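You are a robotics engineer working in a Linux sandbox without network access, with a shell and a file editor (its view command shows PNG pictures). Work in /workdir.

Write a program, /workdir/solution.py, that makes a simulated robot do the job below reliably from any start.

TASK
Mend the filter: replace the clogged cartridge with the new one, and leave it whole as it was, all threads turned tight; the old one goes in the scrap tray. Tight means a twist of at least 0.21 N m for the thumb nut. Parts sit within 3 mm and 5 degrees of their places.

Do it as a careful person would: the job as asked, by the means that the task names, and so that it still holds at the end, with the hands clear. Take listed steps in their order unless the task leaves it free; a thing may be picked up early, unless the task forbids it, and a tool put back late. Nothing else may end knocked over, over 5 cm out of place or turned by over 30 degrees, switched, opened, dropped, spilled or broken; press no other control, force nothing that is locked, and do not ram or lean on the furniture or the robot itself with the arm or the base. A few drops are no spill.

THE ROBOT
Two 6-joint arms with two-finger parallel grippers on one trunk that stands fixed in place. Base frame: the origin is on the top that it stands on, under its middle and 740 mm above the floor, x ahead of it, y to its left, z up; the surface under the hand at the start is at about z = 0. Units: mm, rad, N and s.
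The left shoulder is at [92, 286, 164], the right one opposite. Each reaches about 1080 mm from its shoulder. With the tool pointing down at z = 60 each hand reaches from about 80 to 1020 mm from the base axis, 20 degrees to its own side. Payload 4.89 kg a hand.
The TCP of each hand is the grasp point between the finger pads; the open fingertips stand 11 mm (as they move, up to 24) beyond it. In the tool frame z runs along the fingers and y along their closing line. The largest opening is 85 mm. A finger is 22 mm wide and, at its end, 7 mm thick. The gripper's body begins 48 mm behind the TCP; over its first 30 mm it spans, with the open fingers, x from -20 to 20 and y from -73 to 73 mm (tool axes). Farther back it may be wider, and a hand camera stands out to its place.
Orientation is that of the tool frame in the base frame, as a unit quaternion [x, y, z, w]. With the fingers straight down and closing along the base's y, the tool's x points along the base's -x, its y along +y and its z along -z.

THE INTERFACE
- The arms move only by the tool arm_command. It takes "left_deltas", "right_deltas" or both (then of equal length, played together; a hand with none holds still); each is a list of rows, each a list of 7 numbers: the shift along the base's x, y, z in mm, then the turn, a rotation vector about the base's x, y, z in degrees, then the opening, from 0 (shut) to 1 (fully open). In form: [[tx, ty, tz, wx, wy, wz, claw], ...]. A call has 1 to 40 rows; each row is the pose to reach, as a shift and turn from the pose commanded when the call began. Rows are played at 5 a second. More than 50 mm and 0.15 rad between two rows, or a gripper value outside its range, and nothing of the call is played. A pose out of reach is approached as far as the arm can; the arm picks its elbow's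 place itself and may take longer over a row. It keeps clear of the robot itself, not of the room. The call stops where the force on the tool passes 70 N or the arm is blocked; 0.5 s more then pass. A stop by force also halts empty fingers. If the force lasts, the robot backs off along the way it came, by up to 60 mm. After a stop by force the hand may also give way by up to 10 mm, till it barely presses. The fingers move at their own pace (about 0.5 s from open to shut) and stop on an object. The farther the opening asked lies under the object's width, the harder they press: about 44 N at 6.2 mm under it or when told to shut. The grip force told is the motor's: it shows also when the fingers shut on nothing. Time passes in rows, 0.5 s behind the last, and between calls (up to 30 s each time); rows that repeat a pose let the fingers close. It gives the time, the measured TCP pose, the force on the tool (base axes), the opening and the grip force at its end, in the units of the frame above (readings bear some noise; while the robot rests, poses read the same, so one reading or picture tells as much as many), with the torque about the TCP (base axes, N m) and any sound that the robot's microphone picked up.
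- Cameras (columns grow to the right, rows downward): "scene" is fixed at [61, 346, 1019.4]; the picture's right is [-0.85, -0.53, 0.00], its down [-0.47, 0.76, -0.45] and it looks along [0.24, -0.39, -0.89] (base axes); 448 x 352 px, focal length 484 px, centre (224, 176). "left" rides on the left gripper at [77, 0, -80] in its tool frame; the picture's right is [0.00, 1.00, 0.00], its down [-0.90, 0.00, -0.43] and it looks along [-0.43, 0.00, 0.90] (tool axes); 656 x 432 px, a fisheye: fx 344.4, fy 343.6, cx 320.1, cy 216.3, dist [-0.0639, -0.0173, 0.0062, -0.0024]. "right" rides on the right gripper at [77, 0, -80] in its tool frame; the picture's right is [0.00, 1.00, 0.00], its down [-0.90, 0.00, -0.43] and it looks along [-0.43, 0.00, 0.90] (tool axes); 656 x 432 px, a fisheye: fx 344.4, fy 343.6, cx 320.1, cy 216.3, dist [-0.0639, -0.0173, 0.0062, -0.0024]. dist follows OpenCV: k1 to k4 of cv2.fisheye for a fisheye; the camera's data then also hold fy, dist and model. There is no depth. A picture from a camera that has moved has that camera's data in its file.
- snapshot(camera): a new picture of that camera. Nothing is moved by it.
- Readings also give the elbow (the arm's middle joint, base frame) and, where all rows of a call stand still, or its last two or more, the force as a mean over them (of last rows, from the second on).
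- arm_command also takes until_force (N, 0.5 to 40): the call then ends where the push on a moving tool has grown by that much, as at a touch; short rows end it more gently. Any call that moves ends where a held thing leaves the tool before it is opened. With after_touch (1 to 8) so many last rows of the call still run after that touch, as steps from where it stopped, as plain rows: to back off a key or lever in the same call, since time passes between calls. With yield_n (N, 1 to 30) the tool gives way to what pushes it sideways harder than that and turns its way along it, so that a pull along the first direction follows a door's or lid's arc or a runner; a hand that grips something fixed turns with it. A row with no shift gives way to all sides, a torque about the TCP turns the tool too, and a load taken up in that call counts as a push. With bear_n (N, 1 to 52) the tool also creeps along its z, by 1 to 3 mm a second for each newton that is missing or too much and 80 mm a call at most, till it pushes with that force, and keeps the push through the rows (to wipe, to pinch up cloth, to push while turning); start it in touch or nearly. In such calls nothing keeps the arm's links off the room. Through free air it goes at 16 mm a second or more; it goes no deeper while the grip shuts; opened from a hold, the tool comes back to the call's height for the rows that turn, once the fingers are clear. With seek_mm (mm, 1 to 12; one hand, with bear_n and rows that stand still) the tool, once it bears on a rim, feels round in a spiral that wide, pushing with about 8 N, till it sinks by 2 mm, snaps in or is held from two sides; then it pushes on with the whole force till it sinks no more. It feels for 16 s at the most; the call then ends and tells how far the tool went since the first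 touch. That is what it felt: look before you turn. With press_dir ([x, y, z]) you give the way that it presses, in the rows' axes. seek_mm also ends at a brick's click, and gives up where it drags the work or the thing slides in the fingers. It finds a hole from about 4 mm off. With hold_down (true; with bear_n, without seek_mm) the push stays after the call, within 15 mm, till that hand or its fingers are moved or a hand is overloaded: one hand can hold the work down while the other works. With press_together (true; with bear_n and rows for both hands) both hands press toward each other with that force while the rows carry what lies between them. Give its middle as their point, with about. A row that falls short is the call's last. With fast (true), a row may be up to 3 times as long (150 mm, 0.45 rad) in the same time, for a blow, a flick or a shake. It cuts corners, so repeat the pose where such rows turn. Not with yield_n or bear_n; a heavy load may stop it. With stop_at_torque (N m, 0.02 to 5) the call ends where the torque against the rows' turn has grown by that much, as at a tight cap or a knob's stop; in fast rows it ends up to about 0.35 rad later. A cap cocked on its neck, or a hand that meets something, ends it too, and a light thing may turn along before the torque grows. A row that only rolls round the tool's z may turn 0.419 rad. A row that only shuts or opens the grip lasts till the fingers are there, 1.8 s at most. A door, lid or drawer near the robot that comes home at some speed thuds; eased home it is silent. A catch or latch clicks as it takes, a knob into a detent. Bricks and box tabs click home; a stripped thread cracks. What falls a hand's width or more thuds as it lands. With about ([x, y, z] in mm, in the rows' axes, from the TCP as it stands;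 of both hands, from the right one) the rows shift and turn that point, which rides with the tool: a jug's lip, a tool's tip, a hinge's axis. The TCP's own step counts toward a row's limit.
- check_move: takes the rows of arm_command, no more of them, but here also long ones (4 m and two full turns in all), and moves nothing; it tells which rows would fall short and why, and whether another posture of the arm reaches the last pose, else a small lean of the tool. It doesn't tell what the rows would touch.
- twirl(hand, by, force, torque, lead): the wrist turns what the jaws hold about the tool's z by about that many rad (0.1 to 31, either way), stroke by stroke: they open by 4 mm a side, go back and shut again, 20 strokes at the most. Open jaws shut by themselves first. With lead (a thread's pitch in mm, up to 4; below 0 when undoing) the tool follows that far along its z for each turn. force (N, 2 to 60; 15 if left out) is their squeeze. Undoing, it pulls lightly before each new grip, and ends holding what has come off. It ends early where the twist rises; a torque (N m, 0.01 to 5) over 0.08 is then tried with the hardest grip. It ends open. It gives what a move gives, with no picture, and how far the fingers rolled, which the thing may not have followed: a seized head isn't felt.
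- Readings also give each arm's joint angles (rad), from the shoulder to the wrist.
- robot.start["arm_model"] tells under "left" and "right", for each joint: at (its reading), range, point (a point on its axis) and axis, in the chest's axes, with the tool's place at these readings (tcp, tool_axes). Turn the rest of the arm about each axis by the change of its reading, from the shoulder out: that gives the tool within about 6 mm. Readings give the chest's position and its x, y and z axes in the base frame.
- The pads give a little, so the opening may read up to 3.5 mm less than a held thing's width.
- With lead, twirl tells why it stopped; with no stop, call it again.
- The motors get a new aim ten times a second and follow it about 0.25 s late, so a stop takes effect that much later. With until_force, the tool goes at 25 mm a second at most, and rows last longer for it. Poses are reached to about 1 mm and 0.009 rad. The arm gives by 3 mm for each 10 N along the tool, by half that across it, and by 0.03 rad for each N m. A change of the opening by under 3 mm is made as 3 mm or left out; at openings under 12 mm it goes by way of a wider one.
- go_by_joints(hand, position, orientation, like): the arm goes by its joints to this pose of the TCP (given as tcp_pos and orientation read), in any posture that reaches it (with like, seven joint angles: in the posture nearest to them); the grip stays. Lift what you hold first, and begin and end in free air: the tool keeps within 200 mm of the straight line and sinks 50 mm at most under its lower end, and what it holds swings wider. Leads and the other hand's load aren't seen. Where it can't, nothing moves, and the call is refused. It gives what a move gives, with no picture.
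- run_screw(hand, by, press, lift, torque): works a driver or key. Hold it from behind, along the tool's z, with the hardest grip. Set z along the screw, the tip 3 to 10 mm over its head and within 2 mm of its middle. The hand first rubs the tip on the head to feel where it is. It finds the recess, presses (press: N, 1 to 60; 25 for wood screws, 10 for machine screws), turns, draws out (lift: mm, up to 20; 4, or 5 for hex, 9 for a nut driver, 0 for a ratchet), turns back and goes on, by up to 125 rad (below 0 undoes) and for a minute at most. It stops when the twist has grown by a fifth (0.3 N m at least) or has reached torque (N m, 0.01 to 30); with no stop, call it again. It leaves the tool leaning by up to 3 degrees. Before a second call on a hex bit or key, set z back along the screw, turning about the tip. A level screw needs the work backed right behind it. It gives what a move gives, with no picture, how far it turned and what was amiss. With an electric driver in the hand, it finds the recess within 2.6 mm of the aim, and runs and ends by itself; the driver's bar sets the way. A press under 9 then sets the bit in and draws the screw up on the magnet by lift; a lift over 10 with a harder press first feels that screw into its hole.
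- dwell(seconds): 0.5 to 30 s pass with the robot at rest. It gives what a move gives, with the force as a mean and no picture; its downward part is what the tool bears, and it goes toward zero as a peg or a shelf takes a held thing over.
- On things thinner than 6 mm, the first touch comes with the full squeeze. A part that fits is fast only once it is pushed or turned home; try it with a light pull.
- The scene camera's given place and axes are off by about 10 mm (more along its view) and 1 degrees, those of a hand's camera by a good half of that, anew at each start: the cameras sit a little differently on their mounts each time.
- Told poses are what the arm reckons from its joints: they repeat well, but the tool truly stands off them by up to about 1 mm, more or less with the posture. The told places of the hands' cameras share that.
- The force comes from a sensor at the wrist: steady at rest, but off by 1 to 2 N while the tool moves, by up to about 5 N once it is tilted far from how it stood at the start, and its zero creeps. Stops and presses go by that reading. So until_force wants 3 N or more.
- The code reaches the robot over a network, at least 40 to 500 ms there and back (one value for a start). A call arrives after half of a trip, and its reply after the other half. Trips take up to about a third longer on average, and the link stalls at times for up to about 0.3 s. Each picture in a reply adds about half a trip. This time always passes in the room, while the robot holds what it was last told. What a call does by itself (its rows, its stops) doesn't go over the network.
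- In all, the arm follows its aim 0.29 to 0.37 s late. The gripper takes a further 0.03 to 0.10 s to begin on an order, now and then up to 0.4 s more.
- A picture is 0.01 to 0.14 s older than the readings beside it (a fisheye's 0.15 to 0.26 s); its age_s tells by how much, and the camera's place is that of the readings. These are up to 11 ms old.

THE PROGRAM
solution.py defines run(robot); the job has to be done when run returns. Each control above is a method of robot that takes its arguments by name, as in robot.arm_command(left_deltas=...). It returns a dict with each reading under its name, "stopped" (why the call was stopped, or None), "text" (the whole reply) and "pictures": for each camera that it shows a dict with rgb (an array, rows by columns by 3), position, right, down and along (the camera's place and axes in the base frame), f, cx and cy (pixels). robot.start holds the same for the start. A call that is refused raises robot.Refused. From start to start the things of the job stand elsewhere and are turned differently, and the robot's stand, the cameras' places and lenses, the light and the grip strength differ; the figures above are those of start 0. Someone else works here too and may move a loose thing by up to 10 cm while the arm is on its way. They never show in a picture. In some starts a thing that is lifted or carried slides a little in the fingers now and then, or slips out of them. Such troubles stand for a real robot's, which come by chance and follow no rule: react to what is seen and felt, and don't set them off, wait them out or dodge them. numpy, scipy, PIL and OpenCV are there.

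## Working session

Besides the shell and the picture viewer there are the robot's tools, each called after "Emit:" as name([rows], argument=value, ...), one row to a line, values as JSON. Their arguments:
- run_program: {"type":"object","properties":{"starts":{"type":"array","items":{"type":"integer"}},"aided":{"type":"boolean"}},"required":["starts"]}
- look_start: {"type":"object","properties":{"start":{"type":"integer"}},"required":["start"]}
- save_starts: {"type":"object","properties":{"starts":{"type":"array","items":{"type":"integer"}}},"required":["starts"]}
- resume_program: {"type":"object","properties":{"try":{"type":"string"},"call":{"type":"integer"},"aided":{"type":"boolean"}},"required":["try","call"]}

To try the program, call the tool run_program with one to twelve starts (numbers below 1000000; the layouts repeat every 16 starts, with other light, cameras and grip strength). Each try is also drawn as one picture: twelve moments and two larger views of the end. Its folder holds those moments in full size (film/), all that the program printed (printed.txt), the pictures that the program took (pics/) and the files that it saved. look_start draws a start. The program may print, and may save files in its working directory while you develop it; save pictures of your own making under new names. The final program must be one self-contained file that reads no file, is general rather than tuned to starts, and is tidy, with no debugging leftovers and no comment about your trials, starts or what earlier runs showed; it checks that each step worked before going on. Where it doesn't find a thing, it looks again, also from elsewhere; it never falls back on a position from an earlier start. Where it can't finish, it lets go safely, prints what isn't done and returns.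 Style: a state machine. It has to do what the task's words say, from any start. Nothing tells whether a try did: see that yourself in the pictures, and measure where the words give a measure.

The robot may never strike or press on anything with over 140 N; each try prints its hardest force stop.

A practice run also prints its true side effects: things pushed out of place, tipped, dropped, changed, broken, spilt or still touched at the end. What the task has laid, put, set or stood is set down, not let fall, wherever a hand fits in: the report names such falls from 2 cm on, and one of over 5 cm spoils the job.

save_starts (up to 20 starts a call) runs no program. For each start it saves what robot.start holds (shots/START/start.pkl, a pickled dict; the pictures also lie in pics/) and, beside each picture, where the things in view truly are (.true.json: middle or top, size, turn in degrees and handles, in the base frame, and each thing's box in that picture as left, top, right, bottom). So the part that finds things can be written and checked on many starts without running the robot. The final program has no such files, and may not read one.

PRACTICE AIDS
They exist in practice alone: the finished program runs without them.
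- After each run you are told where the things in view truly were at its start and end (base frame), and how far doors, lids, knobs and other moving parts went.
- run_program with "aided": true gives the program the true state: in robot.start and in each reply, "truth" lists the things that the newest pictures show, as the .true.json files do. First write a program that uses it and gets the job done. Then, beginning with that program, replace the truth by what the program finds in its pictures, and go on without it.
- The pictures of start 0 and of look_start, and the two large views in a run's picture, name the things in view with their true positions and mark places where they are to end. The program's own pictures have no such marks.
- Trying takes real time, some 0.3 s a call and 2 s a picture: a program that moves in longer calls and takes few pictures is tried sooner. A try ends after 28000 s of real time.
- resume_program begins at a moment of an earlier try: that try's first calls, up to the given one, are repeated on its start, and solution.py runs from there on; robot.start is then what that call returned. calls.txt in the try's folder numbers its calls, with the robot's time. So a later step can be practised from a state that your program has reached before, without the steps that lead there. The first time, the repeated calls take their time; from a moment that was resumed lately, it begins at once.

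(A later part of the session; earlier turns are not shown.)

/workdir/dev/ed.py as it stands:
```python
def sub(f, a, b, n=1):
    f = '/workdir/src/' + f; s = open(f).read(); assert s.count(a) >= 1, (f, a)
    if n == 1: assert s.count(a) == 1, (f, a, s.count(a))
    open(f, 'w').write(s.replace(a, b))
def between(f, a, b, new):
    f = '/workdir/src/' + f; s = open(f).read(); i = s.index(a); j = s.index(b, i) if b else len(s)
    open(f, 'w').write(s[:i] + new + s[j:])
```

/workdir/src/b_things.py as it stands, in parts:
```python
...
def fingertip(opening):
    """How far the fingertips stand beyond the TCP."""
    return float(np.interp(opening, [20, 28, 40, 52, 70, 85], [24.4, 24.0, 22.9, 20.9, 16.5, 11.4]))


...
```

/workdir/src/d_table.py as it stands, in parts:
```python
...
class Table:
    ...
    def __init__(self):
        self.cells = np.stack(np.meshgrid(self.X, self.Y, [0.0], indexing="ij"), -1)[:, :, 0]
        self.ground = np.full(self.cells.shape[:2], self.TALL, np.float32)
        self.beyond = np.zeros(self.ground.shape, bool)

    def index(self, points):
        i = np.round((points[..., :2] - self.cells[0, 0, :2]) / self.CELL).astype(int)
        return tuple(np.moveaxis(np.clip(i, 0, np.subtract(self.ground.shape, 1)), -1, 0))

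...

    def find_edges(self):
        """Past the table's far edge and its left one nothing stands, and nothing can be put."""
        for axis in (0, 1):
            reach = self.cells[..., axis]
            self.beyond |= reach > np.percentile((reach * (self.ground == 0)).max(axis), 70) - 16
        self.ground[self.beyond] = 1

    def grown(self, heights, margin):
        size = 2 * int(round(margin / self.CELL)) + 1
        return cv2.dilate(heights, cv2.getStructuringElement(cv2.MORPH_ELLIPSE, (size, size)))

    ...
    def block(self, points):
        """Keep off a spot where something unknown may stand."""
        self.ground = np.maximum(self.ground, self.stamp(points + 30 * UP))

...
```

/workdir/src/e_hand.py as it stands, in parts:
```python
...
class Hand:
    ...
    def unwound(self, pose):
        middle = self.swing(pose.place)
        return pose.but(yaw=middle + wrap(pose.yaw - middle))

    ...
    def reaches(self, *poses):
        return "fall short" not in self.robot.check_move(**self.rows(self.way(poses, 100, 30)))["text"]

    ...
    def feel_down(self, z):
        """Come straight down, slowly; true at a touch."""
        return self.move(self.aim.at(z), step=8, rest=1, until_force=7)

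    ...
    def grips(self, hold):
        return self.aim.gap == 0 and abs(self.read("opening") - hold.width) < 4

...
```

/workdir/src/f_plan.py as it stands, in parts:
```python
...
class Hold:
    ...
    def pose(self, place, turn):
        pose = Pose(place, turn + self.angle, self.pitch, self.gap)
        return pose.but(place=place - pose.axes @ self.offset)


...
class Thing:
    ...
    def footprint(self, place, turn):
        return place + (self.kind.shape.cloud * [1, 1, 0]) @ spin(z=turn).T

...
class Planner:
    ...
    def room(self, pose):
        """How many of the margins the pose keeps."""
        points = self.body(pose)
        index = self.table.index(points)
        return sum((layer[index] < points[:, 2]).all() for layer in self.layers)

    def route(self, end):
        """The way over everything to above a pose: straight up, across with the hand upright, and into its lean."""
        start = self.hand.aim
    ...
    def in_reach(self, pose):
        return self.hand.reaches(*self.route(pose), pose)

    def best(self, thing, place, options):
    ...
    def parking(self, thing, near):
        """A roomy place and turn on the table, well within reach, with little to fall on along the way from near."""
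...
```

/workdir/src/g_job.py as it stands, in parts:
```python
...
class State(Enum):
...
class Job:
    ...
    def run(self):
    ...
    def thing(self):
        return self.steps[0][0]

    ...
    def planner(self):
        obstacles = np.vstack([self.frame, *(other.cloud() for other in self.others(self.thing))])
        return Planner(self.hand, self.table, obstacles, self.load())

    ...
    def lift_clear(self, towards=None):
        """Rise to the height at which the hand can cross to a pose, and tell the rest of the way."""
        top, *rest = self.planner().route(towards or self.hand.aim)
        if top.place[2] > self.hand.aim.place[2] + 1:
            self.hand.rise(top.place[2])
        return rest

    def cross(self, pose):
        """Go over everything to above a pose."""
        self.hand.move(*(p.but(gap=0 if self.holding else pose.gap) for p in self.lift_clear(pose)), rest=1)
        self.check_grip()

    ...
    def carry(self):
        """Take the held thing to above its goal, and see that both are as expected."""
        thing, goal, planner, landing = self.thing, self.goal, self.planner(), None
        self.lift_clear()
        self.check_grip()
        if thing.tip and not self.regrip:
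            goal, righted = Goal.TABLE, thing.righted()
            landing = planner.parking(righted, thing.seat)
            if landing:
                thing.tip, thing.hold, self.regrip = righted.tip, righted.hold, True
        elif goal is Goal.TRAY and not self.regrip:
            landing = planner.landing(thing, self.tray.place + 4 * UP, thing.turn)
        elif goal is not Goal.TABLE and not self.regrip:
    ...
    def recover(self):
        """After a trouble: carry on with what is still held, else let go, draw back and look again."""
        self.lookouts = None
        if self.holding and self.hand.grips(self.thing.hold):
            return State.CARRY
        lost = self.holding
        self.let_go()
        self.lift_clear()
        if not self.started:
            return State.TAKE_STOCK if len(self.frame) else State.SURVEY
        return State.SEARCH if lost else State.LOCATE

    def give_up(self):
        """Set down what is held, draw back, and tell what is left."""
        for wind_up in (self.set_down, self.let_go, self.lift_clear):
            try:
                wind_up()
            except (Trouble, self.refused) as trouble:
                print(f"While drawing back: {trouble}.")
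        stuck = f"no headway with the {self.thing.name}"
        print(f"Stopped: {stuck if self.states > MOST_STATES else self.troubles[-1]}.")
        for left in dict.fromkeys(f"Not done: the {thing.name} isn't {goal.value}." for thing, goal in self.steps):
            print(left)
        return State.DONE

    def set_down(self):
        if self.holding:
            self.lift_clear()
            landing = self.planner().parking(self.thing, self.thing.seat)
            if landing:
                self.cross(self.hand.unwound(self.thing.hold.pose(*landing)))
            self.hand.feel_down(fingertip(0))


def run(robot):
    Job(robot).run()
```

```bash
cd /workdir && cat src/c_vision.py; cat dev/hook.py dev/inject.py dev/lg.sh dev/ed.py
```

```text
# ---------------------------------------------------------------------------- seeing

def sample(image, pixels):
    flat = pixels.reshape(-1, 2).astype(np.float32)
    table = np.resize(flat, (len(flat) // 4096 + 1, 4096, 2) if len(flat) > 4096 else (1, max(len(flat), 1), 2))
    values = cv2.remap(image, table, None, cv2.INTER_LINEAR, borderMode=cv2.BORDER_CONSTANT)
    return values.reshape(-1, *image.shape[2:])[:len(flat)].reshape(*pixels.shape[:-1], *image.shape[2:])


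def told_axes(picture):
    return Rotation.from_matrix(np.column_stack([picture[k] for k in ("right", "down", "along")])).as_matrix()


class Camera:
    """What is learnt about the hand camera: the error of its mount and the wood's tint in its light."""

    def __init__(self, picture, tcp, axes):
        self.to_tcp = (tcp - picture["position"]) @ told_axes(picture)
        self.to_tool = told_axes(picture).T @ axes
        self.mount = np.zeros(6)
        self.woods = []


class View:
    """One fisheye picture, with the hand's pose when it was taken."""

    def __init__(self, camera, picture, tcp, opening):
        self.camera, self.picture, self.told = camera, picture, told_axes(picture)
        self.tcp, self.axes = tcp, self.told @ camera.to_tool
        rgb = picture["rgb"].astype(np.float32) / 255
        self.lab = cv2.GaussianBlur(cv2.cvtColor(rgb, cv2.COLOR_RGB2Lab), (0, 0), 0.8)
        self.open = np.zeros(rgb.shape[:2], np.float32)
        cv2.circle(self.open, (int(picture["cx"]), int(picture["cy"])), 322, 1.0, -1)
        self.open[:3] = self.open[-3:] = 0
        half, tip = opening / 2, fingertip(opening)
        finger = [(half, tip + 1), (half + 10, tip + 1), (half + 16, tip - 42), (half, tip - 42)]
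        linkage = [(half - 2, tip - 40), (half + 24, tip - 36), (73, -66), (60, -90), (5, -90)]
        for side in (-1, 1):
            for outline, depth in ((finger, 12), (linkage, 20)):
                corners = [(x, side * y, z) for y, z in outline for x in (-depth, depth)]
                self.paint(self.open, self.tcp + np.array(corners) @ self.axes.T, 0.0)

        light = np.log(cv2.GaussianBlur(rgb, (0, 0), 1.2) + 0.02)
        tint = light[..., [0, 2]] - light[..., [1]]
        self.lit = light.mean(-1) > -2.4
        warm = (self.open > 0) & self.lit & (tint[..., 0] > tint[..., 1] + 0.25)
        if warm.any():
            camera.woods.append(np.median(tint[warm], axis=0))
        self.tint = tint - np.median(camera.woods or [np.zeros(2)], axis=0).astype(np.float32)

    def eye(self, mount=None):
        mount = self.camera.mount if mount is None else mount
        return self.tcp + self.told @ (mount[:3] - self.camera.to_tcp)

    def project(self, points, mount=None):
        mount, lens = self.camera.mount if mount is None else mount, self.picture
        q = (points - self.eye(mount)) @ (self.told @ spin(*mount[3:]))
        r = np.maximum(np.hypot(q[..., 0], q[..., 1]), 1e-6)
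        angle = np.minimum(np.arctan2(r, q[..., 2]), 1.4)
        scale = angle * np.polyval([*lens["dist"][::-1], 1.0], angle ** 2) / r
        return np.stack([lens["cx"] + lens["f"] * q[..., 0] * scale,
                         lens["cy"] + lens["fy"] * q[..., 1] * scale], -1)

    def paint(self, image, points, value, rim=0):
        """Fill the outline of a convex set of points."""
        hull = cv2.convexHull(np.round(self.project(points)).astype(np.int32))
        cv2.fillConvexPoly(image, hull, value)
        if rim:
            cv2.polylines(image, [hull], True, value, 2 * rim)

    def likeness(self, tint, spread):
        stray = (((self.tint - np.float32(tint)) / np.float32(spread)) ** 2).sum(-1)
        return np.exp(-0.5 * stray) * self.lit * self.open

    def shows(self, point):
        return sample(self.open, self.project(point[None]))[0] > 0.99

    def wood(self):
        return cv2.medianBlur((self.likeness((0, 0), (0.05, 0.09)) > 0.25).astype(np.uint8), 7)

    def bare(self, points):
        """The share of the points in sight that show bare wood."""
        pixels = self.project(points)
        shown = sample(self.open, pixels) > 0.99
        return (sample(self.wood(), pixels)[shown].sum() + 1) / (shown.sum() + 1)

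    def tinted(self, kind, spots):
        """How well the spots (last but one axis) show the kind's tint, from 0 to 1."""
        pixels = self.project(spots)
        shown = np.maximum(sample(self.open, pixels).sum(-1), 0.6 * spots.shape[-2])
        return sample(self.likeness(kind.tint, kind.spread), pixels).sum(-1) / shown

    def stands_out(self, kind, place, axes):
        """Whether the kind's tint ends at the thing's outline."""
        halo = np.zeros_like(self.open)
        points = place + kind.shape.cloud @ axes.T
        self.paint(halo, points, 1.0, rim=12)
        self.paint(halo, points, 0.0, rim=4)
        return (halo * self.likeness(kind.tint, kind.spread)).sum() < 0.45 * (halo * self.open).sum()

    def outlined(self, points, directions):
        """How well the picture's edges run along the given ones (last but one axis), up to 1."""
        gx, gy = (cv2.Sobel(self.lab, cv2.CV_32F, *order, scale=0.125) for order in ((1, 0), (0, 1)))
        xx, yy, xy = (cv2.GaussianBlur((a * b).sum(-1), (0, 0), 1.5) for a, b in ((gx, gx), (gy, gy), (gx, gy)))
        grain = np.dstack([yy - xx, -2 * xy]) * (self.open / (xx + yy + 2.0))[..., None]
        pixels = self.project(points)
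        tx, ty = np.moveaxis(unit(self.project(points + directions) - pixels), -1, 0)
        return (sample(grain, pixels) * np.stack([tx * tx - ty * ty, 2 * tx * ty], -1)).sum(-1).mean(-1)

    def match(self, points, directions, reach):
        """The best edge within reach pixels of each point: its place, normal and weight, and if it could show."""
        pixels = self.project(points)
        along = unit(self.project(points + 0.5 * directions) - pixels)
        normal = along[:, ::-1] * [1, -1]
        steps = np.arange(-reach - 1.5, reach + 1.6, 0.5)
        across = pixels[:, None] + steps[:, None] * normal[:, None]
        profile = sum(sample(self.lab, across + k * along[:, None]) for k in (-1.5, 0, 1.5)) / 3
        slope = np.linalg.norm(profile[:, 2:] - profile[:, :-2], axis=2)
        slope *= sample(self.open, across[:, 1:-1]) > 0.99
        before, middle, after, steps = slope[:, :-2], slope[:, 1:-1], slope[:, 2:], steps[2:-2]
        peak = (middle > before) & (middle >= after) & (before > 0) & (after > 0)
        merit = peak * middle / (middle + 4) * np.exp(-0.5 * (steps / reach) ** 2)
        best = np.arange(len(merit)), merit.argmax(1)
        a, b, c = before[best], middle[best], after[best]
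        offset = steps[best[1]] + 0.25 * np.clip((a - c) / np.minimum(a - 2 * b + c, -1e-6), -1, 1)
        shown = sample(self.open, pixels) > 0.99
        return pixels + offset[:, None] * normal, normal, shown * peak[best] * b * b / (b * b + 6), shown


@dataclass
class Sighting:
    kind: Kind
    place: np.ndarray
    axes: np.ndarray
    quality: float          # the share of the outline that is met by an edge
    evidence: float         # the points of the outline that are met, against those that aren't
    tinted: float
    mount: np.ndarray

    @property
    def sure(self):
        return self.quality > 0.36 and self.tinted > 0.5


def fit(views, kind, place, axes, slack, mount_slack=(0,) * 6, reaches=(8, 6, 4, 3, 2, 2)):
    """Fit a thing's edges to the pictures.

    slack: how far it may shift along and turn about its own axes; mount_slack: the same for the camera.
    """
    sigma = np.array([*slack, *mount_slack], float)
    free = np.flatnonzero(sigma)
    prior = 4 / sigma[free] ** 2
    change = np.zeros(12)

    def pose(c):
        return place + axes @ c[:3], axes @ spin(*c[3:6]), views[0].camera.mount + c[6:]

    def misses(c):
        p, r, mount = pose(c)
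        return np.concatenate([((view.project(p + points @ r.T, mount) - pixels) * normal).sum(1)
                               for view, points, pixels, normal, *_ in matches])

    camera, told = views[0].camera, views[0].camera.mount
    for reach in reaches:
        p, r, camera.mount = pose(change)
        matches = []
        for view in views:
            points, directions = kind.shape.edges((view.eye() - p) @ r)
            matches.append((view, points, *view.match(p + points @ r.T, directions @ r.T, reach), directions))
        camera.mount = told
        weight, shown, directions = (np.concatenate([m[k] for m in matches]) for k in (4, 5, 6))
        miss = misses(change)
        slopes = np.column_stack([(misses(change + 0.05 * np.eye(12)[k]) - miss) / 0.05 for k in free])
        step = np.zeros(len(free))
        for _ in range(4):
            trust = weight / (1 + (3 * (miss + slopes @ step) / reach) ** 2) ** 2
            step = -np.linalg.solve(slopes.T @ (trust[:, None] * slopes) + np.diag(prior),
                                    slopes.T @ (trust * miss) + prior * change[free])
        change[free] += step
    p, r, mount = pose(change)
    ways = np.column_stack([directions[:, 0] ** 2, 1 - directions[:, 0] ** 2])
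    met = weight * np.exp(-0.5 * misses(change) ** 2)
    quality = np.sqrt((met @ ways / np.maximum(shown @ ways, 0.4 * ways.sum(0))).prod())
    tinted = max(view.tinted(kind, p + kind.spots @ r.T) for view in views)
    return Sighting(kind, p, r, quality, (met - 0.3 * shown).sum(), tinted, mount)


def measure(view, kind, place, turn):
    """A thing's pose from close by; level and at the given height, unless the picture says otherwise."""
    roll = 0 if kind.round else 3
    flat = fit([view], kind, place, spin(z=turn), (6, 6, 0, 0, 0, roll))
    free = fit([view], kind, flat.place, flat.axes, (3, 3, 4, 0 if kind.tip else 3, 3, roll), reaches=(4, 3, 2, 2))
    seen = flat if abs(free.place[2] - place[2]) < 2 and lean(free.axes) < 4 else free
    return seen if seen.sure else None


def guesses(view, kind, centre, radius, count=4):
    """The likeliest level poses of a thing within radius of centre and at its height, best first."""
    step = 2.0 if kind.round else 3.0
    places = centre + lattice((-radius, radius), (-radius, radius), (0, 0), step=step)
    core = kind.spots if kind.round else circle(5, kind.spots[:, 2].max(), 4)
    places = places[view.tinted(kind, places[:, None] + core[::1 + len(core) // 6]) > 0.3]
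    points, directions = kind.shape.edges(1e4 * UP, step=4.0)
    top = points[:, 2] > (0 if kind.tip else kind.spots[0, 2] - 8)
    points, directions = (edge[top][::1 + top.sum() // 90] for edge in (points, directions))
    turns = np.array([spin(z=a) for a in np.linspace(0, kind.period, 1 if kind.round else 45, endpoint=False)])
    spots = np.einsum("tij,sj->tsi", turns, kind.spots)
    tinted = np.array([view.tinted(kind, places[:, None] + s) for s in spots])
    t, k = np.unravel_index(np.argsort(-tinted, axis=None)[:12000], tinted.shape)
    score = tinted[t, k] * view.outlined(places[k, None] + np.einsum("nij,sj->nsi", turns[t], points),
                                         np.einsum("nij,sj->nsi", turns[t], directions))
    found = []
    while len(found) < count and score.size and score.max() > 0.05:
        best = score.argmax()
        found.append((places[k[best]], turns[t[best]]))
        score[apart(places[k], places[k[best]]) < 15] = 0
    return found


def sightings(view, kind, centre, radius):
    """Sure sightings of a thing within radius of centre."""
    slack = (10, 10, 0, 0, 0, 0 if kind.round else 5)
    poses = guesses(view, kind, centre, radius)
    if kind.period == 360:      # its body may lie there the other way round
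        middle = kind.shape.origin + kind.shape.axes[:, 2] * np.mean(kind.shape.drums[0][2:])
        poses += [(place + 2 * middle[0] * axes[:, 0], axes @ spin(z=180)) for place, axes in poses]
    seen = [fit([view], kind, *pose, slack, reaches=(5, 3, 2, 2)) for pose in poses]
    return [s for s in seen if s.sure and view.stands_out(kind, s.place, s.axes)]


def spot_filter(view, centre, radius):
    """Where the whole filter seems to stand in one picture; its height takes up the mount's error."""
    seen = [fit([view], FILTER, *guess, (15, 15, 15, 1, 1, 5), reaches=(12, 10, 8, 6, 4, 3, 2))
            for guess in guesses(view, FILTER, centre, radius, count=2)]
    return max((s for s in seen if s.sure and s.quality > 0.5), key=lambda s: s.quality, default=None)


def gauge_filter(far, near, rough):
    """The filter's pose and the camera's mount, from pictures taken from all four sides."""
    seen = [spot_filter(view, rough.place * [1, 1, 0], 45) for view in near]
    if not all(seen):
        return None
    yokes = np.array([s.place + s.axes @ (185 * UP) for s in seen])
    centre = yokes.mean(0) * [1, 1, 0]
    errors = [(yoke - centre - 185 * UP) @ view.told for yoke, view in zip(yokes, near)]
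    near[0].camera.mount = near[0].camera.mount - np.append(np.mean(errors, axis=0), [0, 0, 0])
    whole = fit(far + near, FILTER, centre, spin(z=wrap(heading(seen[0].axes), 180)), (3, 3, 0, 0, 0, 3),
                (4, 4, 4, 1, 1, 1), reaches=(8, 6, 4, 3, 3, 2, 2))
    return whole if whole.quality > 0.55 else None




# ======================================================================== DEV HOOKS
import pickle, time as _time, builtins, traceback
np.set_printoptions(suppress=True, precision=1, linewidth=200)
_LOG = open('log.txt', 'w'); _META = []; _S = dict(calls=0, state='', job=None, truth=[])
def log(*a): builtins.print(*a, file=_LOG, flush=True)
_KEY = {NUT: 'nut', YOKE: 'yoke', BELL: 'bell', SCREEN: 'screen', CAP: 'cap', NEW: 'new cart', CLOGGED: 'clogged', TRAY: 'tray'}
def _true(kind, near):
    if kind.tip: kind = _S['job'].thing.upright
    t = [t for t in _S['truth'] if _KEY.get(kind, '?') in t['name'] and 'centre' in t]
    if not t: return ''
    t = min(t, key=lambda t: np.linalg.norm(np.array(t['centre']) - near))
    return f"TRUE {t['centre'][:2]} z{t['foot_top_z'][0]} tilt {t['tilt']} yaw {t['yaw']}"
class _Robot:
    def __init__(self, robot): self.r, self.start, self.Refused = robot, robot.start, robot.Refused
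    def __getattr__(self, name):
        def call(**kw):
            _S['calls'] += 1
            try: r = getattr(self.r, name)(**kw)
            except self.Refused as e: log('   REFUSED', name, e); raise
            if r.get('truth'): _S['truth'] = r['truth']
            if name == 'check_move':
                if 'every row' not in r['text']: log('   check:', r['text'][:160].replace('\n', ' | '))
            elif name != 'snapshot':
                t = ' | '.join(l for l in r['text'].split('\n') if not l.startswith(('left_', 'right_', 'chest', 't:', 'left joints', 'right joints')))
                if r['stopped'] or 'reach' in t or 'heard' in t or 'sound' in t or 'seek_mm' in kw or _S['state'] in ('unscrew', 'tighten', 'screw'):
                    log('   call', _S['calls'], 't', r['t'], 'tcp', r['left_tcp_pos'], 'open', r['left_opening'], 'F', r['left_contact_force'], 'Mz', r['left_moment'][2], t[:200], _true(_S['job'].thing.upright, np.array(r['left_tcp_pos'])))
            return r
        return call
def _wrap_state(name):
    f = getattr(Job, name)
    def g(self):
        _S['state'] = name; t0 = _time.process_time()
        log(f"{name.upper()} {self.thing.name}/{self.goal.name} t={self.hand.reply['t']} call={_S['calls']} aim={self.hand.aim.place} yaw={self.hand.aim.yaw:.0f} pitch={self.hand.aim.pitch:.0f} place={self.thing.place} tip={self.thing.tip} turn={self.thing.turn:.0f}")
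        try: r = f(self)
        except Trouble as e: log('   TROUBLE', e); builtins.print('T', self.thing.name, self.goal.name, name, 'SLIP' if 'left the' in str(e) else str(e)[:50], self.hand.tcp.round()); raise
        if name == 'carry': log('   landing', self.landing, 'regrip', self.regrip, '->', r.name)
        if name == 'take_stock': log('   new', self.new.place, 'tray', self.tray.place, round(self.tray.turn))
        if name == 'gauge': log('   filter', self.filter.place, round(heading(self.filter.axes), 2), round(self.filter.quality, 2), self.camera.mount); pickle.dump((self.camera.mount, self.filter.place, self.filter.axes), open('gauge.pkl', 'wb'))
        if name in ('make_room',) or (name, r.name) in (('carry', 'CARRY'), ('put_down', 'CARRY'), ('grip', 'LOCATE'), ('screw', 'UNSCREW'), ('tighten', 'SCREW')): builtins.print('..', self.thing.name, name, '->', r.name)
        return r
    setattr(Job, name, g)
for _s in State:
    if _s is not State.DONE: _wrap_state(_s.name.lower())
_look = Job.look
def _look2(self):
    v = _look(self)
    _META.append(dict(call=_S['calls'], truth=_S['truth'], pos=self.hand.tcp, quat=self.hand.read('orientation'), opening=float(self.hand.read('opening')), state=_S['state'], thing=self.thing.name, goal=self.goal.name, place=self.thing.place, turn=self.thing.turn, aim=(self.hand.aim.yaw, self.hand.aim.pitch), tip=self.thing.tip, hold=self.thing.hold and (self.thing.hold.angle, self.thing.hold.pitch, self.thing.hold.offset), holding=self.holding, lens={k: v.picture[k] for k in v.picture if k != 'rgb'}))
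    pickle.dump(_META, open('meta.pkl', 'wb'))
    return v
Job.look = _look2
_fit = fit
def fit(views, kind, place, axes, slack, *a, **k):
    s = _fit(views, kind, place, axes, slack, *a, **k)
    if _S['state'] not in ('survey', 'gauge', 'take_stock') and k.get('reaches') != (5, 3, 2, 2):
        log(f"   fit#{_S['calls']} {_KEY.get(kind, kind.tip)} {s.place} h {heading(s.axes):.0f} d={s.place - place} lean {lean(s.axes):.1f} q {s.quality:.2f} tint {s.tinted:.2f}", _true(kind, s.place))
    return s
_bare = View.bare
def _bare2(self, p):
    b = _bare(self, p); log(f'   bare {b:.2f}'); return b
View.bare = _bare2
_spot = Job.spot
def _spot2(self, thing, views):
    r = _spot(self, thing, views); log(f"   spot#{_S['calls']}", thing.name, r, thing.place, 'tip', thing.tip, 'turn', round(thing.turn), _true(thing.kind, thing.place if thing.place is not None else np.zeros(3))); return r
Job.spot = _spot2
def run(robot):
    job = _S['job'] = Job(_Robot(robot))
    try: job.run()
    except Exception: log(traceback.format_exc()); raise
    log('END t', job.hand.reply['t'], 'calls', _S['calls'], 'cpu', round(_time.process_time()))

# ======================================================================== DEV: topple things on purpose
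_rng = np.random.default_rng()
_INJ = {'left thumb nut': (-115, 10), 'bell': (-62, 5), 'screen': (-62, 5), 'end cap': (-115, 10), 'clogged cartridge': (-62, 5), 'new cartridge': (-62, 5)}
_carry = Job.carry
def _carry2(self):
    t, hand = self.thing, self.hand
    if t.name in _INJ and self.holding and not t.tip:
        pitch, h = _INJ.pop(t.name)
        self.lift_clear(); self.check_grip()
        P = self.planner()
        free = self.table.distance_to(P.heights > 0)
        ok = (abs(apart(self.table.cells, hand.base) - 450) < 200) & (self.table.cells[..., 0] > 230) & (self.table.cells[..., 0] < 560)
        spots = self.table.cells[(free > 0.7 * free[ok].max()) & ok]
        for _ in range(600):
            place = spots[_rng.integers(len(spots))]
            pose = Pose(place, _rng.uniform(-180, 180), pitch)
            cloud = t.cloud_in_hand() @ pose.axes.T
            pose = hand.unwound(pose.but(place=place - cloud.mean(0) * [1, 1, 0] + (h - cloud[:, 2].min()) * UP))
            if abs(pose.yaw - hand.swing(pose.place)) > 150: continue
            z0 = pose.place[2]
            while P.room(pose) < 2 and pose.place[2] < z0 + (20 if pitch > -90 else 150): pose = pose.raised(5)
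            if P.room(pose) >= 2 and P.in_reach(pose):
                log('   INJECT', t.name, pose)
                self.cross(pose); hand.move(pose.but(gap=0), step=15, rest=2); hand.set_gap(85); hand.move(hand.aim, rest=10)
                builtins.print('INJECT', t.name)
                self.troubles = []
                raise Trouble('injected: left the fingers')
        log('   INJECT failed')
    return _carry(self)
Job.carry = _carry2
#!/bin/bash
# lg.sh run from-pattern nlines
grep -v '^   call.*Mz \S*  TRUE' /workdir/runs/$1/log.txt | awk -v pat="$2" '$0 ~ pat {p=1} p' | awk '/check:/{c++; last=$0; next} {if(c){print "   checks", c, substr(last,38,90); c=0}; print}' | sed -e 's/np.float64//g; s/array//g; s/  */ /g' | cut -c1-${4:-170} | head -${3:-40}
def sub(f, a, b, n=1):
    f = '/workdir/src/' + f; s = open(f).read(); assert s.count(a) >= 1, (f, a)
    if n == 1: assert s.count(a) == 1, (f, a, s.count(a))
    open(f, 'w').write(s.replace(a, b))
def between(f, a, b, new):
    f = '/workdir/src/' + f; s = open(f).read(); i = s.index(a); j = s.index(b, i) if b else len(s)
    open(f, 'w').write(s[:i] + new + s[j:])
```

```bash
cd /workdir && ls runs | tail -12; ls runs/019_start13 runs/019_start13/film; grep -n "TROUBLE\|leant" runs/019_start13/log.txt | cut -c1-330 | head -20
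```

```text
016_start118
016_start119
016_start120
016_start121
017_start2
017_start7
018_start13
018_start2
018_start7
019_start1
019_start13
019_start8
runs/019_start13:
calls.txt
film
film.png
gauge.pkl
log.txt
meta.pkl
pics
printed.txt
solution.py

runs/019_start13/film:
00_0s.png
01_25s.png
02_47s.png
03_76s.png
04_99s.png
05_130s.png
06_161s.png
07_206s.png
08_259s.png
09_322s.png
10_379s.png
11_456s.png
128:   call 159 t 420.9 tcp [571.0, 326.9, 333.6] open 77.4 F [1.6, -4.0, -3.1] Mz -0.29 the left wrist leant on something, up to 50 N | hardest press of base, trunk or arm so far: 49 N | stops so far: 1 | stopped in row 21 (left hand): the arm was blocked (hand on something outside); the TRUE [574.0, 326.0] z218.0 tilt 7 yaw -8
129:   TROUBLE stopped in row 21 (left hand): the arm was blocked (hand on something outside); the commanded pose is now the measured one
132:   call 161 t 426.0 tcp [582.7, 327.4, 334.4] open 77.4 F [3.0, -4.5, -3.6] Mz -0.32 the left wrist leant on something, up to 63 N | hardest press of base, trunk or arm so far: 52 N | stops so far: 2 | stopped in row 18 (left hand): the arm was blocked (hand on something outside); the TRUE [585.0, 326.0] z219.0 tilt 7 yaw -8
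133:   TROUBLE stopped in row 18 (left hand): the arm was blocked (hand on something outside); the commanded pose is now the measured one
136:   call 163 t 431.8 tcp [570.8, 327.5, 333.5] open 77.4 F [1.7, -3.8, -3.1] Mz -0.26 the left wrist leant on something, up to 51 N | hardest press of base, trunk or arm so far: 52 N | stops so far: 3 | stopped in row 18 (left hand): the arm was blocked (hand on something outside); the TRUE [574.0, 326.0] z218.0 tilt 7 yaw -8
137:   TROUBLE stopped in row 18 (left hand): the arm was blocked (hand on something outside); the commanded pose is now the measured one
140:   call 165 t 437.7 tcp [567.4, 328.3, 339.5] open 77.4 F [1.9, -4.4, -2.9] Mz -0.31 the left wrist leant on something, up to 85 N | hardest press of base, trunk or arm so far: 83 N | stops so far: 4 | stopped in row 17 (left hand): the arm was blocked (hand on something outside); the TRUE [569.0, 327.0] z224.0 tilt 6 yaw -8
141:   TROUBLE stopped in row 17 (left hand): the arm was blocked (hand on something outside); the commanded pose is now the measured one
144:   call 167 t 442.7 tcp [583.0, 327.1, 334.1] open 77.4 F [0.2, -3.3, -2.9] Mz -0.25 the left wrist leant on something, up to 59 N | hardest press of base, trunk or arm so far: 83 N | stops so far: 5 | stopped in row 18 (left hand): the arm was blocked (hand on something outside); the TRUE [586.0, 326.0] z218.0 tilt 7 yaw -8
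145:   TROUBLE stopped in row 18 (left hand): the arm was blocked (hand on something outside); the commanded pose is now the measured one
148:   call 169 t 448.5 tcp [570.8, 327.3, 333.4] open 77.4 F [1.6, -4.0, -3.5] Mz -0.28 the left wrist leant on something, up to 55 N | hardest press of base, trunk or arm so far: 83 N | stops so far: 6 | stopped in row 18 (left hand): the arm was blocked (hand on something outside); the TRUE [574.0, 326.0] z217.0 tilt 8 yaw -8
149:   TROUBLE stopped in row 18 (left hand): the arm was blocked (hand on something outside); the commanded pose is now the measured one
151:   call 171 t 454.1 tcp [571.0, 326.9, 333.1] open 77.4 F [1.5, -3.9, -3.5] Mz -0.27 the left wrist leant on something, up to 53 N | hardest press of base, trunk or arm so far: 83 N | stops so far: 7 | stopped in row 17 (left hand): the arm was blocked (hand on something outside); the TRUE [574.0, 325.0] z217.0 tilt 7 yaw -8
```

View /workdir/start0/pics/000_left.png

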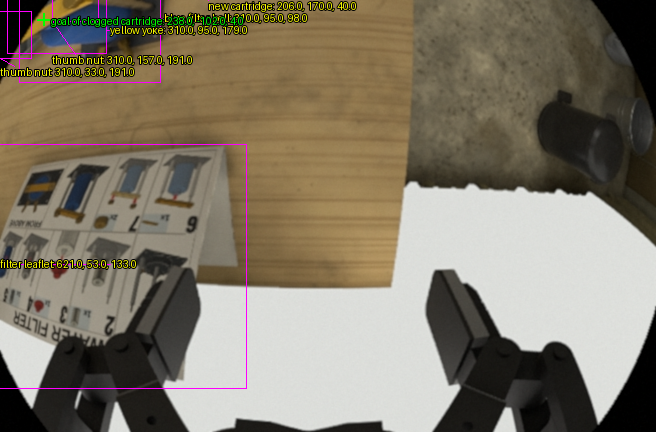

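```bash
cd /workdir && cp -r src src_v3 && cat > /tmp/e1.py <<'EOF'
import sys; sys.path.insert(0,'/workdir/dev')
from ed import *
between('d_table.py', '    def find_edges', '    def grown', '''    def find_edges(self):
        """Ahead the table ends at a wall. Past its left edge nothing stands, and nothing can be put."""
        bare = self.cells * (self.ground == 0)[..., None]
        self.wall, edge = (np.percentile(bare[..., axis].max(axis), 70) for axis in (0, 1))
        self.beyond = (self.cells[..., :2] > (self.wall - 16, edge - 16)).any(-1)
        self.ground[self.beyond] = 1

''')
sub('d_table.py', '''        self.beyond = np.zeros(self.ground.shape, bool)
''', '''        self.beyond, self.wall = np.zeros(self.ground.shape, bool), self.X[-1]
''')
sub('f_plan.py', '''        index = self.table.index(points)
        return sum((layer[index] < points[:, 2]).all() for layer in self.layers)
''', '''        index = self.table.index(points)
        if points[:, 0].max() > self.table.wall - 10:
            return 0
        return sum((layer[index] < points[:, 2]).all() for layer in self.layers)
''')
sub('f_plan.py', '''        return self.hand.reaches(*self.route(pose), pose)
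''', '''        return self.room(pose) and self.hand.reaches(*self.route(pose), pose)
''')
sub('g_job.py', '''        thing, goal, planner, landing = self.thing, self.goal, self.planner(), None
        self.lift_clear()
''', '''        thing, goal, planner = self.thing, self.goal, self.planner()
        self.landing = landing = None
        self.lift_clear()
''')
sub('g_job.py', '''        if self.holding and self.hand.grips(self.thing.hold):
            return State.CARRY
''', '''        if self.holding and self.hand.grips(self.thing.hold):
            if self.landing and self.landing[0][2] < 1:     # try another spot on the table
                self.table.block(self.thing.footprint(*self.landing))
            return State.CARRY
''')
sub('g_job.py', '''        for wind_up in (self.set_down, self.let_go, self.lift_clear):
''', '''        set_down = (self.cross_to_free_spot, lambda: self.hand.feel_down(fingertip(0))) if self.holding else ()
        for wind_up in (*set_down, self.let_go, self.lift_clear):
''')
between('g_job.py', '    def set_down', '\n\ndef run(robot)', '''    def cross_to_free_spot(self):
        landing = self.planner().parking(self.thing, self.thing.seat)
        if landing:
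            self.cross(self.hand.unwound(self.thing.hold.pose(*landing)))
''')
EOF
python3 /tmp/e1.py && grep -n "90.0\|tip 90\|tip=90" runs/019_start1/log.txt | grep -i "nut" | head -5; dev/lg.sh 019_start1 'INJECT left thumb' 60 200
```

```text
9:   fit#22 nut [310.2 157.  185. ] h 45 d=[-0.6  0.2  0. ] lean 0.0 q 0.53 tint 0.99 TRUE [310.0, 157.0] z184.0 tilt 0 yaw -90.0
10:   fit#22 nut [310.2 156.9 185.3] h 45 d=[-0.1 -0.1  0.3] lean 0.5 q 0.54 tint 0.99 TRUE [310.0, 157.0] z184.0 tilt 0 yaw -90.0
12:   fit#24 nut [310.  157.4 185. ] h 45 d=[-0.8  0.5  0. ] lean 0.0 q 0.55 tint 0.99 TRUE [310.0, 157.0] z184.0 tilt 0 yaw -90.0
50:   fit#65 nut [310.3  32.5 185. ] h 45 d=[-0.5 -0.3  0. ] lean 0.0 q 0.51 tint 0.99 TRUE [310.0, 33.0] z184.0 tilt 0 yaw -90.0
51:   fit#65 nut [309.9  32.3 186.1] h 45 d=[-0.4 -0.3  1.1] lean 0.6 q 0.53 tint 0.99 TRUE [310.0, 33.0] z184.0 tilt 0 yaw -90.0
 INJECT left thumb nut Pose(place=([331.8, 366.9, 156.6]), yaw=(23.460269608984078), pitch=-115, gap=85.0)
 call 51 t 144.1 tcp [331.9, 366.8, 156.6] open 85.0 F [3.0, -0.2, 0.6] Mz 0.01 heard: thud TRUE [326.0, 366.0] z0.0 tilt 180 yaw -94.0
RECOVER left thumb nut/TABLE t=147.2 call=52 aim=[331.8 366.9 156.6] yaw=23 pitch=-115 place=[310.8 156.8 185. ] tip=0.0 turn=45
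SEARCH left thumb nut/TABLE t=152.4 call=54 aim=[331.8 366.9 368.3] yaw=23 pitch=-115 place=[310.8 156.8 185. ] tip=0.0 turn=45
 spot#57 left thumb nut True [327.5 366.1 0. ] tip 0.0 turn 45 TRUE [326.0, 366.0] z0.0 tilt 180 yaw -94.0
LOCATE left thumb nut/TABLE t=157.3 call=57 aim=[331.8 366.9 368.3] yaw=18 pitch=0 place=[327.5 366.1 0. ] tip=0.0 turn=45
 fit#61 nut [326.7 366.6 0. ] h 45 d=[-0.8 0.5 0. ] lean 0.0 q 0.55 tint 0.99 TRUE [326.0, 366.0] z0.0 tilt 180 yaw -94.0
 fit#61 nut [326.9 366.8 -0.4] h 45 d=[ 0.2 0.2 -0.4] lean 0.6 q 0.56 tint 0.99 TRUE [326.0, 366.0] z0.0 tilt 180 yaw -94.0
NEXT_STEP left thumb nut/TABLE t=167.9 call=61 aim=[327.5 366.1 95.5] yaw=45 pitch=0 place=[326.7 366.6 0. ] tip=0.0 turn=45
LOCATE right thumb nut/TABLE t=170.9 call=62 aim=[327.5 366.1 238.4] yaw=45 pitch=0 place=[310.9 32.8 185. ] tip=0.0 turn=45
 fit#65 nut [310.3 32.5 185. ] h 45 d=[-0.5 -0.3 0. ] lean 0.0 q 0.51 tint 0.99 TRUE [310.0, 33.0] z184.0 tilt 0 yaw -90.0
 fit#65 nut [309.9 32.3 186.1] h 45 d=[-0.4 -0.3 1.1] lean 0.6 q 0.53 tint 0.99 TRUE [310.0, 33.0] z184.0 tilt 0 yaw -90.0
GRIP right thumb nut/TABLE t=174.6 call=65 aim=[310.9 32.8 280.5] yaw=45 pitch=0 place=[310.3 32.5 185. ] tip=0.0 turn=45
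 fit#67 nut [310.5 33.2 185. ] h 45 d=[-0.4 0.4 0. ] lean 0.0 q 0.54 tint 0.98 TRUE [310.0, 33.0] z184.0 tilt 0 yaw -90.0
UNSCREW right thumb nut/TABLE t=178.8 call=67 aim=[310.9 32.8 210.5] yaw=45 pitch=0 place=[310.9 32.8 185. ] tip=0.0 turn=45
CARRY right thumb nut/TABLE t=259.3 call=88 aim=[310.9 32.8 219.4] yaw=125 pitch=0 place=[310.9 32.8 185. ] tip=0.0 turn=45
 fit#92 nut [339.5 -56.7 214.2] h -120 d=[-0.4 -0.7 0.2] lean 0.7 q 0.64 tint 0.76 TRUE [339.0, -57.0] z213.0 tilt 0 yaw 172.0
 fit#92 nut [339.4 -56.9 213.9] h -120 d=[-0.5 -0.9 -0.1] lean 0.0 q 0.62 tint 0.76 TRUE [339.0, -57.0] z213.0 tilt 0 yaw 172.0
 bare 1.00
 landing (([340., -56., 0.]), (-120.0)) regrip False -> PUT_DOWN
PUT_DOWN right thumb nut/TABLE t=269.6 call=92 aim=[340. -56. 239.5] yaw=-120 pitch=0 place=[310.9 32.8 185. ] tip=0.0 turn=45
 call 94 t 280.8 tcp [340.0, -56.2, 26.1] open 27.7 F [0.0, 0.4, 0.4] Mz -0.01 stopped in row 29 (left hand): the force on the tool changed by as much as was asked; the commanded pose now lies on the 
 fit#95 nut [339.5 -57.1 0.5] h -120 d=[-0.5 -0.9 -0.1] lean 0.3 q 0.53 tint 0.86 TRUE [339.0, -57.0] z0.0 tilt 0 yaw 172.0
 fit#95 nut [339.4 -57.2 0.4] h -120 d=[-0.6 -1. -0.2] lean 0.0 q 0.53 tint 0.86 TRUE [339.0, -57.0] z0.0 tilt 0 yaw 172.0
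LOCATE right thumb nut/TABLE t=282.9 call=96 aim=[340. -56. 26.1] yaw=-120 pitch=0 place=[340. -56. 0.] tip=0.0 turn=-120
 fit#99 nut [339.8 -57.6 0. ] h -120 d=[-0.2 -1.6 0. ] lean 0.0 q 0.60 tint 0.91 TRUE [339.0, -57.0] z0.0 tilt 0 yaw 172.0
 fit#99 nut [339.8 -57.6 0.1] h -120 d=[-0. 0.1 0.1] lean 0.4 q 0.60 tint 0.91 TRUE [339.0, -57.0] z0.0 tilt 0 yaw 172.0
NEXT_STEP right thumb nut/TABLE t=285.2 call=99 aim=[340. -56. 95.6] yaw=-120 pitch=0 place=[339.8 -57.6 0. ] tip=0.0 turn=-120
LOCATE yoke/TABLE t=288.3 call=100 aim=[340. -56. 238.4] yaw=-120 pitch=0 place=[310.8 94.8 173. ] tip=0.0 turn=0
 fit#103 yoke [310.8 95. 173. ] h -0 d=[-0.1 0.2 0. ] lean 0.0 q 0.87 tint 0.94 TRUE [310.0, 95.0] z173.0 tilt 0 yaw -90.0
 fit#103 yoke [310.8 95. 173.4] h -0 d=[0. 0. 0.4] lean 0.4 q 0.87 tint 0.94 TRUE [310.0, 95.0] z173.0 tilt 0 yaw -90.0
GRIP yoke/TABLE t=291.1 call=103 aim=[310.8 94.8 268. ] yaw=-90 pitch=0 place=[310.8 95. 173. ] tip=0.0 turn=-0
 fit#106 yoke [310.4 94.8 173. ] h -0 d=[-0.4 -0.2 0. ] lean 0.0 q 0.76 tint 0.87 TRUE [310.0, 95.0] z173.0 tilt 0 yaw -90.0
CARRY yoke/TABLE t=298.7 call=107 aim=[310.8 95. 198. ] yaw=-90 pitch=0 place=[310.8 95. 173. ] tip=0.0 turn=-0
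 fit#111 yoke [348. 255.1 213.5] h 75 d=[ 0.1 -0.1 -0.4] lean 0.4 q 0.82 tint 0.89 TRUE [347.0, 255.0] z213.0 tilt 1 yaw -15.0
 fit#111 yoke [347.9 255.1 213.9] h 75 d=[ 0. -0.1 -0. ] lean 0.0 q 0.80 tint 0.89 TRUE [347.0, 255.0] z213.0 tilt 1 yaw -15.0
 bare 1.00
 landing (([348., 256., 0.]), (75.0)) regrip False -> PUT_DOWN
PUT_DOWN yoke/TABLE t=304.8 call=111 aim=[348. 256. 239.] yaw=-15 pitch=0 place=[310.8 95. 173. ] tip=0.0 turn=-0
 call 113 t 315.9 tcp [348.4, 255.8, 25.5] open 24.2 F [0.5, 0.0, -1.0] Mz 0.01 stopped in row 29 (left hand): the force on the tool changed by as much as was asked; the commanded pose now lies on the
 fit#114 yoke [348.4 255.8 0.2] h 75 d=[ 0. -0. -0.3] lean 0.3 q 0.82 tint 0.46 TRUE [347.0, 256.0] z0.0 tilt 0 yaw -15.0
 fit#114 yoke [348.4 255.8 0.5] h 75 d=[ 0. -0. -0.] lean 0.0 q 0.77 tint 0.46 TRUE [347.0, 256.0] z0.0 tilt 0 yaw -15.0
LOCATE yoke/TABLE t=318.0 call=115 aim=[348. 256. 25.5] yaw=-15 pitch=0 place=[348. 256. 0.] tip=0.0 turn=75
 fit#118 yoke [348.5 256. 0. ] h 75 d=[0.5 0. 0. ] lean 0.0 q 0.90 tint 0.82 TRUE [347.0, 256.0] z0.0 tilt 0 yaw -15.0
 fit#118 yoke [348.4 256. 0.4] h 75 d=[-0.1 0. 0.4] lean 0.1 q 0.91 tint 0.82 TRUE [347.0, 256.0] z0.0 tilt 0 yaw -15.0
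NEXT_STEP yoke/TABLE t=320.3 call=118 aim=[348. 256. 95.2] yaw=-15 pitch=0 place=[348.5 256. 0. ] tip=0.0 turn=75
LOCATE bell/TABLE t=323.5 call=119 aim=[348. 256. 238.4] yaw=-15 pitch=0 place=[310.8 94.8 24. ] tip=0.0 turn=45
 fit#122 bell [310.8 95. 24. ] h 60 d=[-0. 0.2 0. ] lean 0.0 q 0.66 tint 0.55 TRUE [310.0, 95.0] z24.0 tilt 0 yaw -90.0
 fit#122 bell [310.9 95. 24.4] h 60 d=[ 0.1 -0. 0.4] lean 0.2 q 0.66 tint 0.55 TRUE [310.0, 95.0] z24.0 tilt 0 yaw -90.0
GRIP bell/TABLE t=327.5 call=122 aim=[310.8 94.8 248. ] yaw=60 pitch=0 place=[310.8 95. 24. ] tip=0.0 turn=60
 fit#125 bell [310.4 94.8 24. ] h 60 d=[-0.5 -0.2 0. ] lean 0.0 q 0.46 tint 0.65 TRUE [310.0, 95.0] z24.0 tilt 0 yaw -90.0
 INJECT bell Pose(place=([451. , 427.4, 111.1]), yaw=(127.14355828977267), pitch=-62, gap=85.0)
RECOVER bell/TABLE t=355.1 call=133 aim=[451. 427.4 111.1] yaw=127 pitch=-62 place=[310.8 95. 24. ] tip=0.0 turn=60
SEARCH bell/TABLE t=359.8 call=135 aim=[451. 427.4 240.7] yaw=127 pitch=-62 place=[310.8 95. 24. ] tip=0.0 turn=60
 spot#138 bell True [478.5 393. 0. ] tip 90 turn 127 TRUE [497.0, 366.0] z-14.0 tilt 90 yaw 37.0
LOCATE bell/TABLE t=366.2 call=138 aim=[451. 427.4 320. ] yaw=21 pitch=0 place=[478.5 393. 0. ] tip=90 turn=127
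 fit#142 90 [477.9 393. 0. ] h 127 d=[-0.6 0. 0. ] lean 0.0 q 0.44 tint 0.88 TRUE [497.0, 366.0] z-14.0 tilt 90 yaw 37.0
 fit#142 90 [477.2 393.4 1.2] h 127 d=[-0.7 0.3 1.2] lean 0.1 q 0.64 tint 0.88 TRUE [497.0, 366.0] z-14.0 tilt 90 yaw 37.0
GRIP bell/TABLE t=378.2 call=142 aim=[477.9 393.8 110.6] yaw=-53 pitch=30 place=[477.9 393. 0. ] tip=90 turn=127
 fit#145 90 [477.6 392.9 0. ] h 127 d=[-0.3 -0.2 0. ] lean 0.0 q 0.26 tint 0.29 TRUE [497.0, 366.0] z-14.0 tilt 90 yaw 37.0
```

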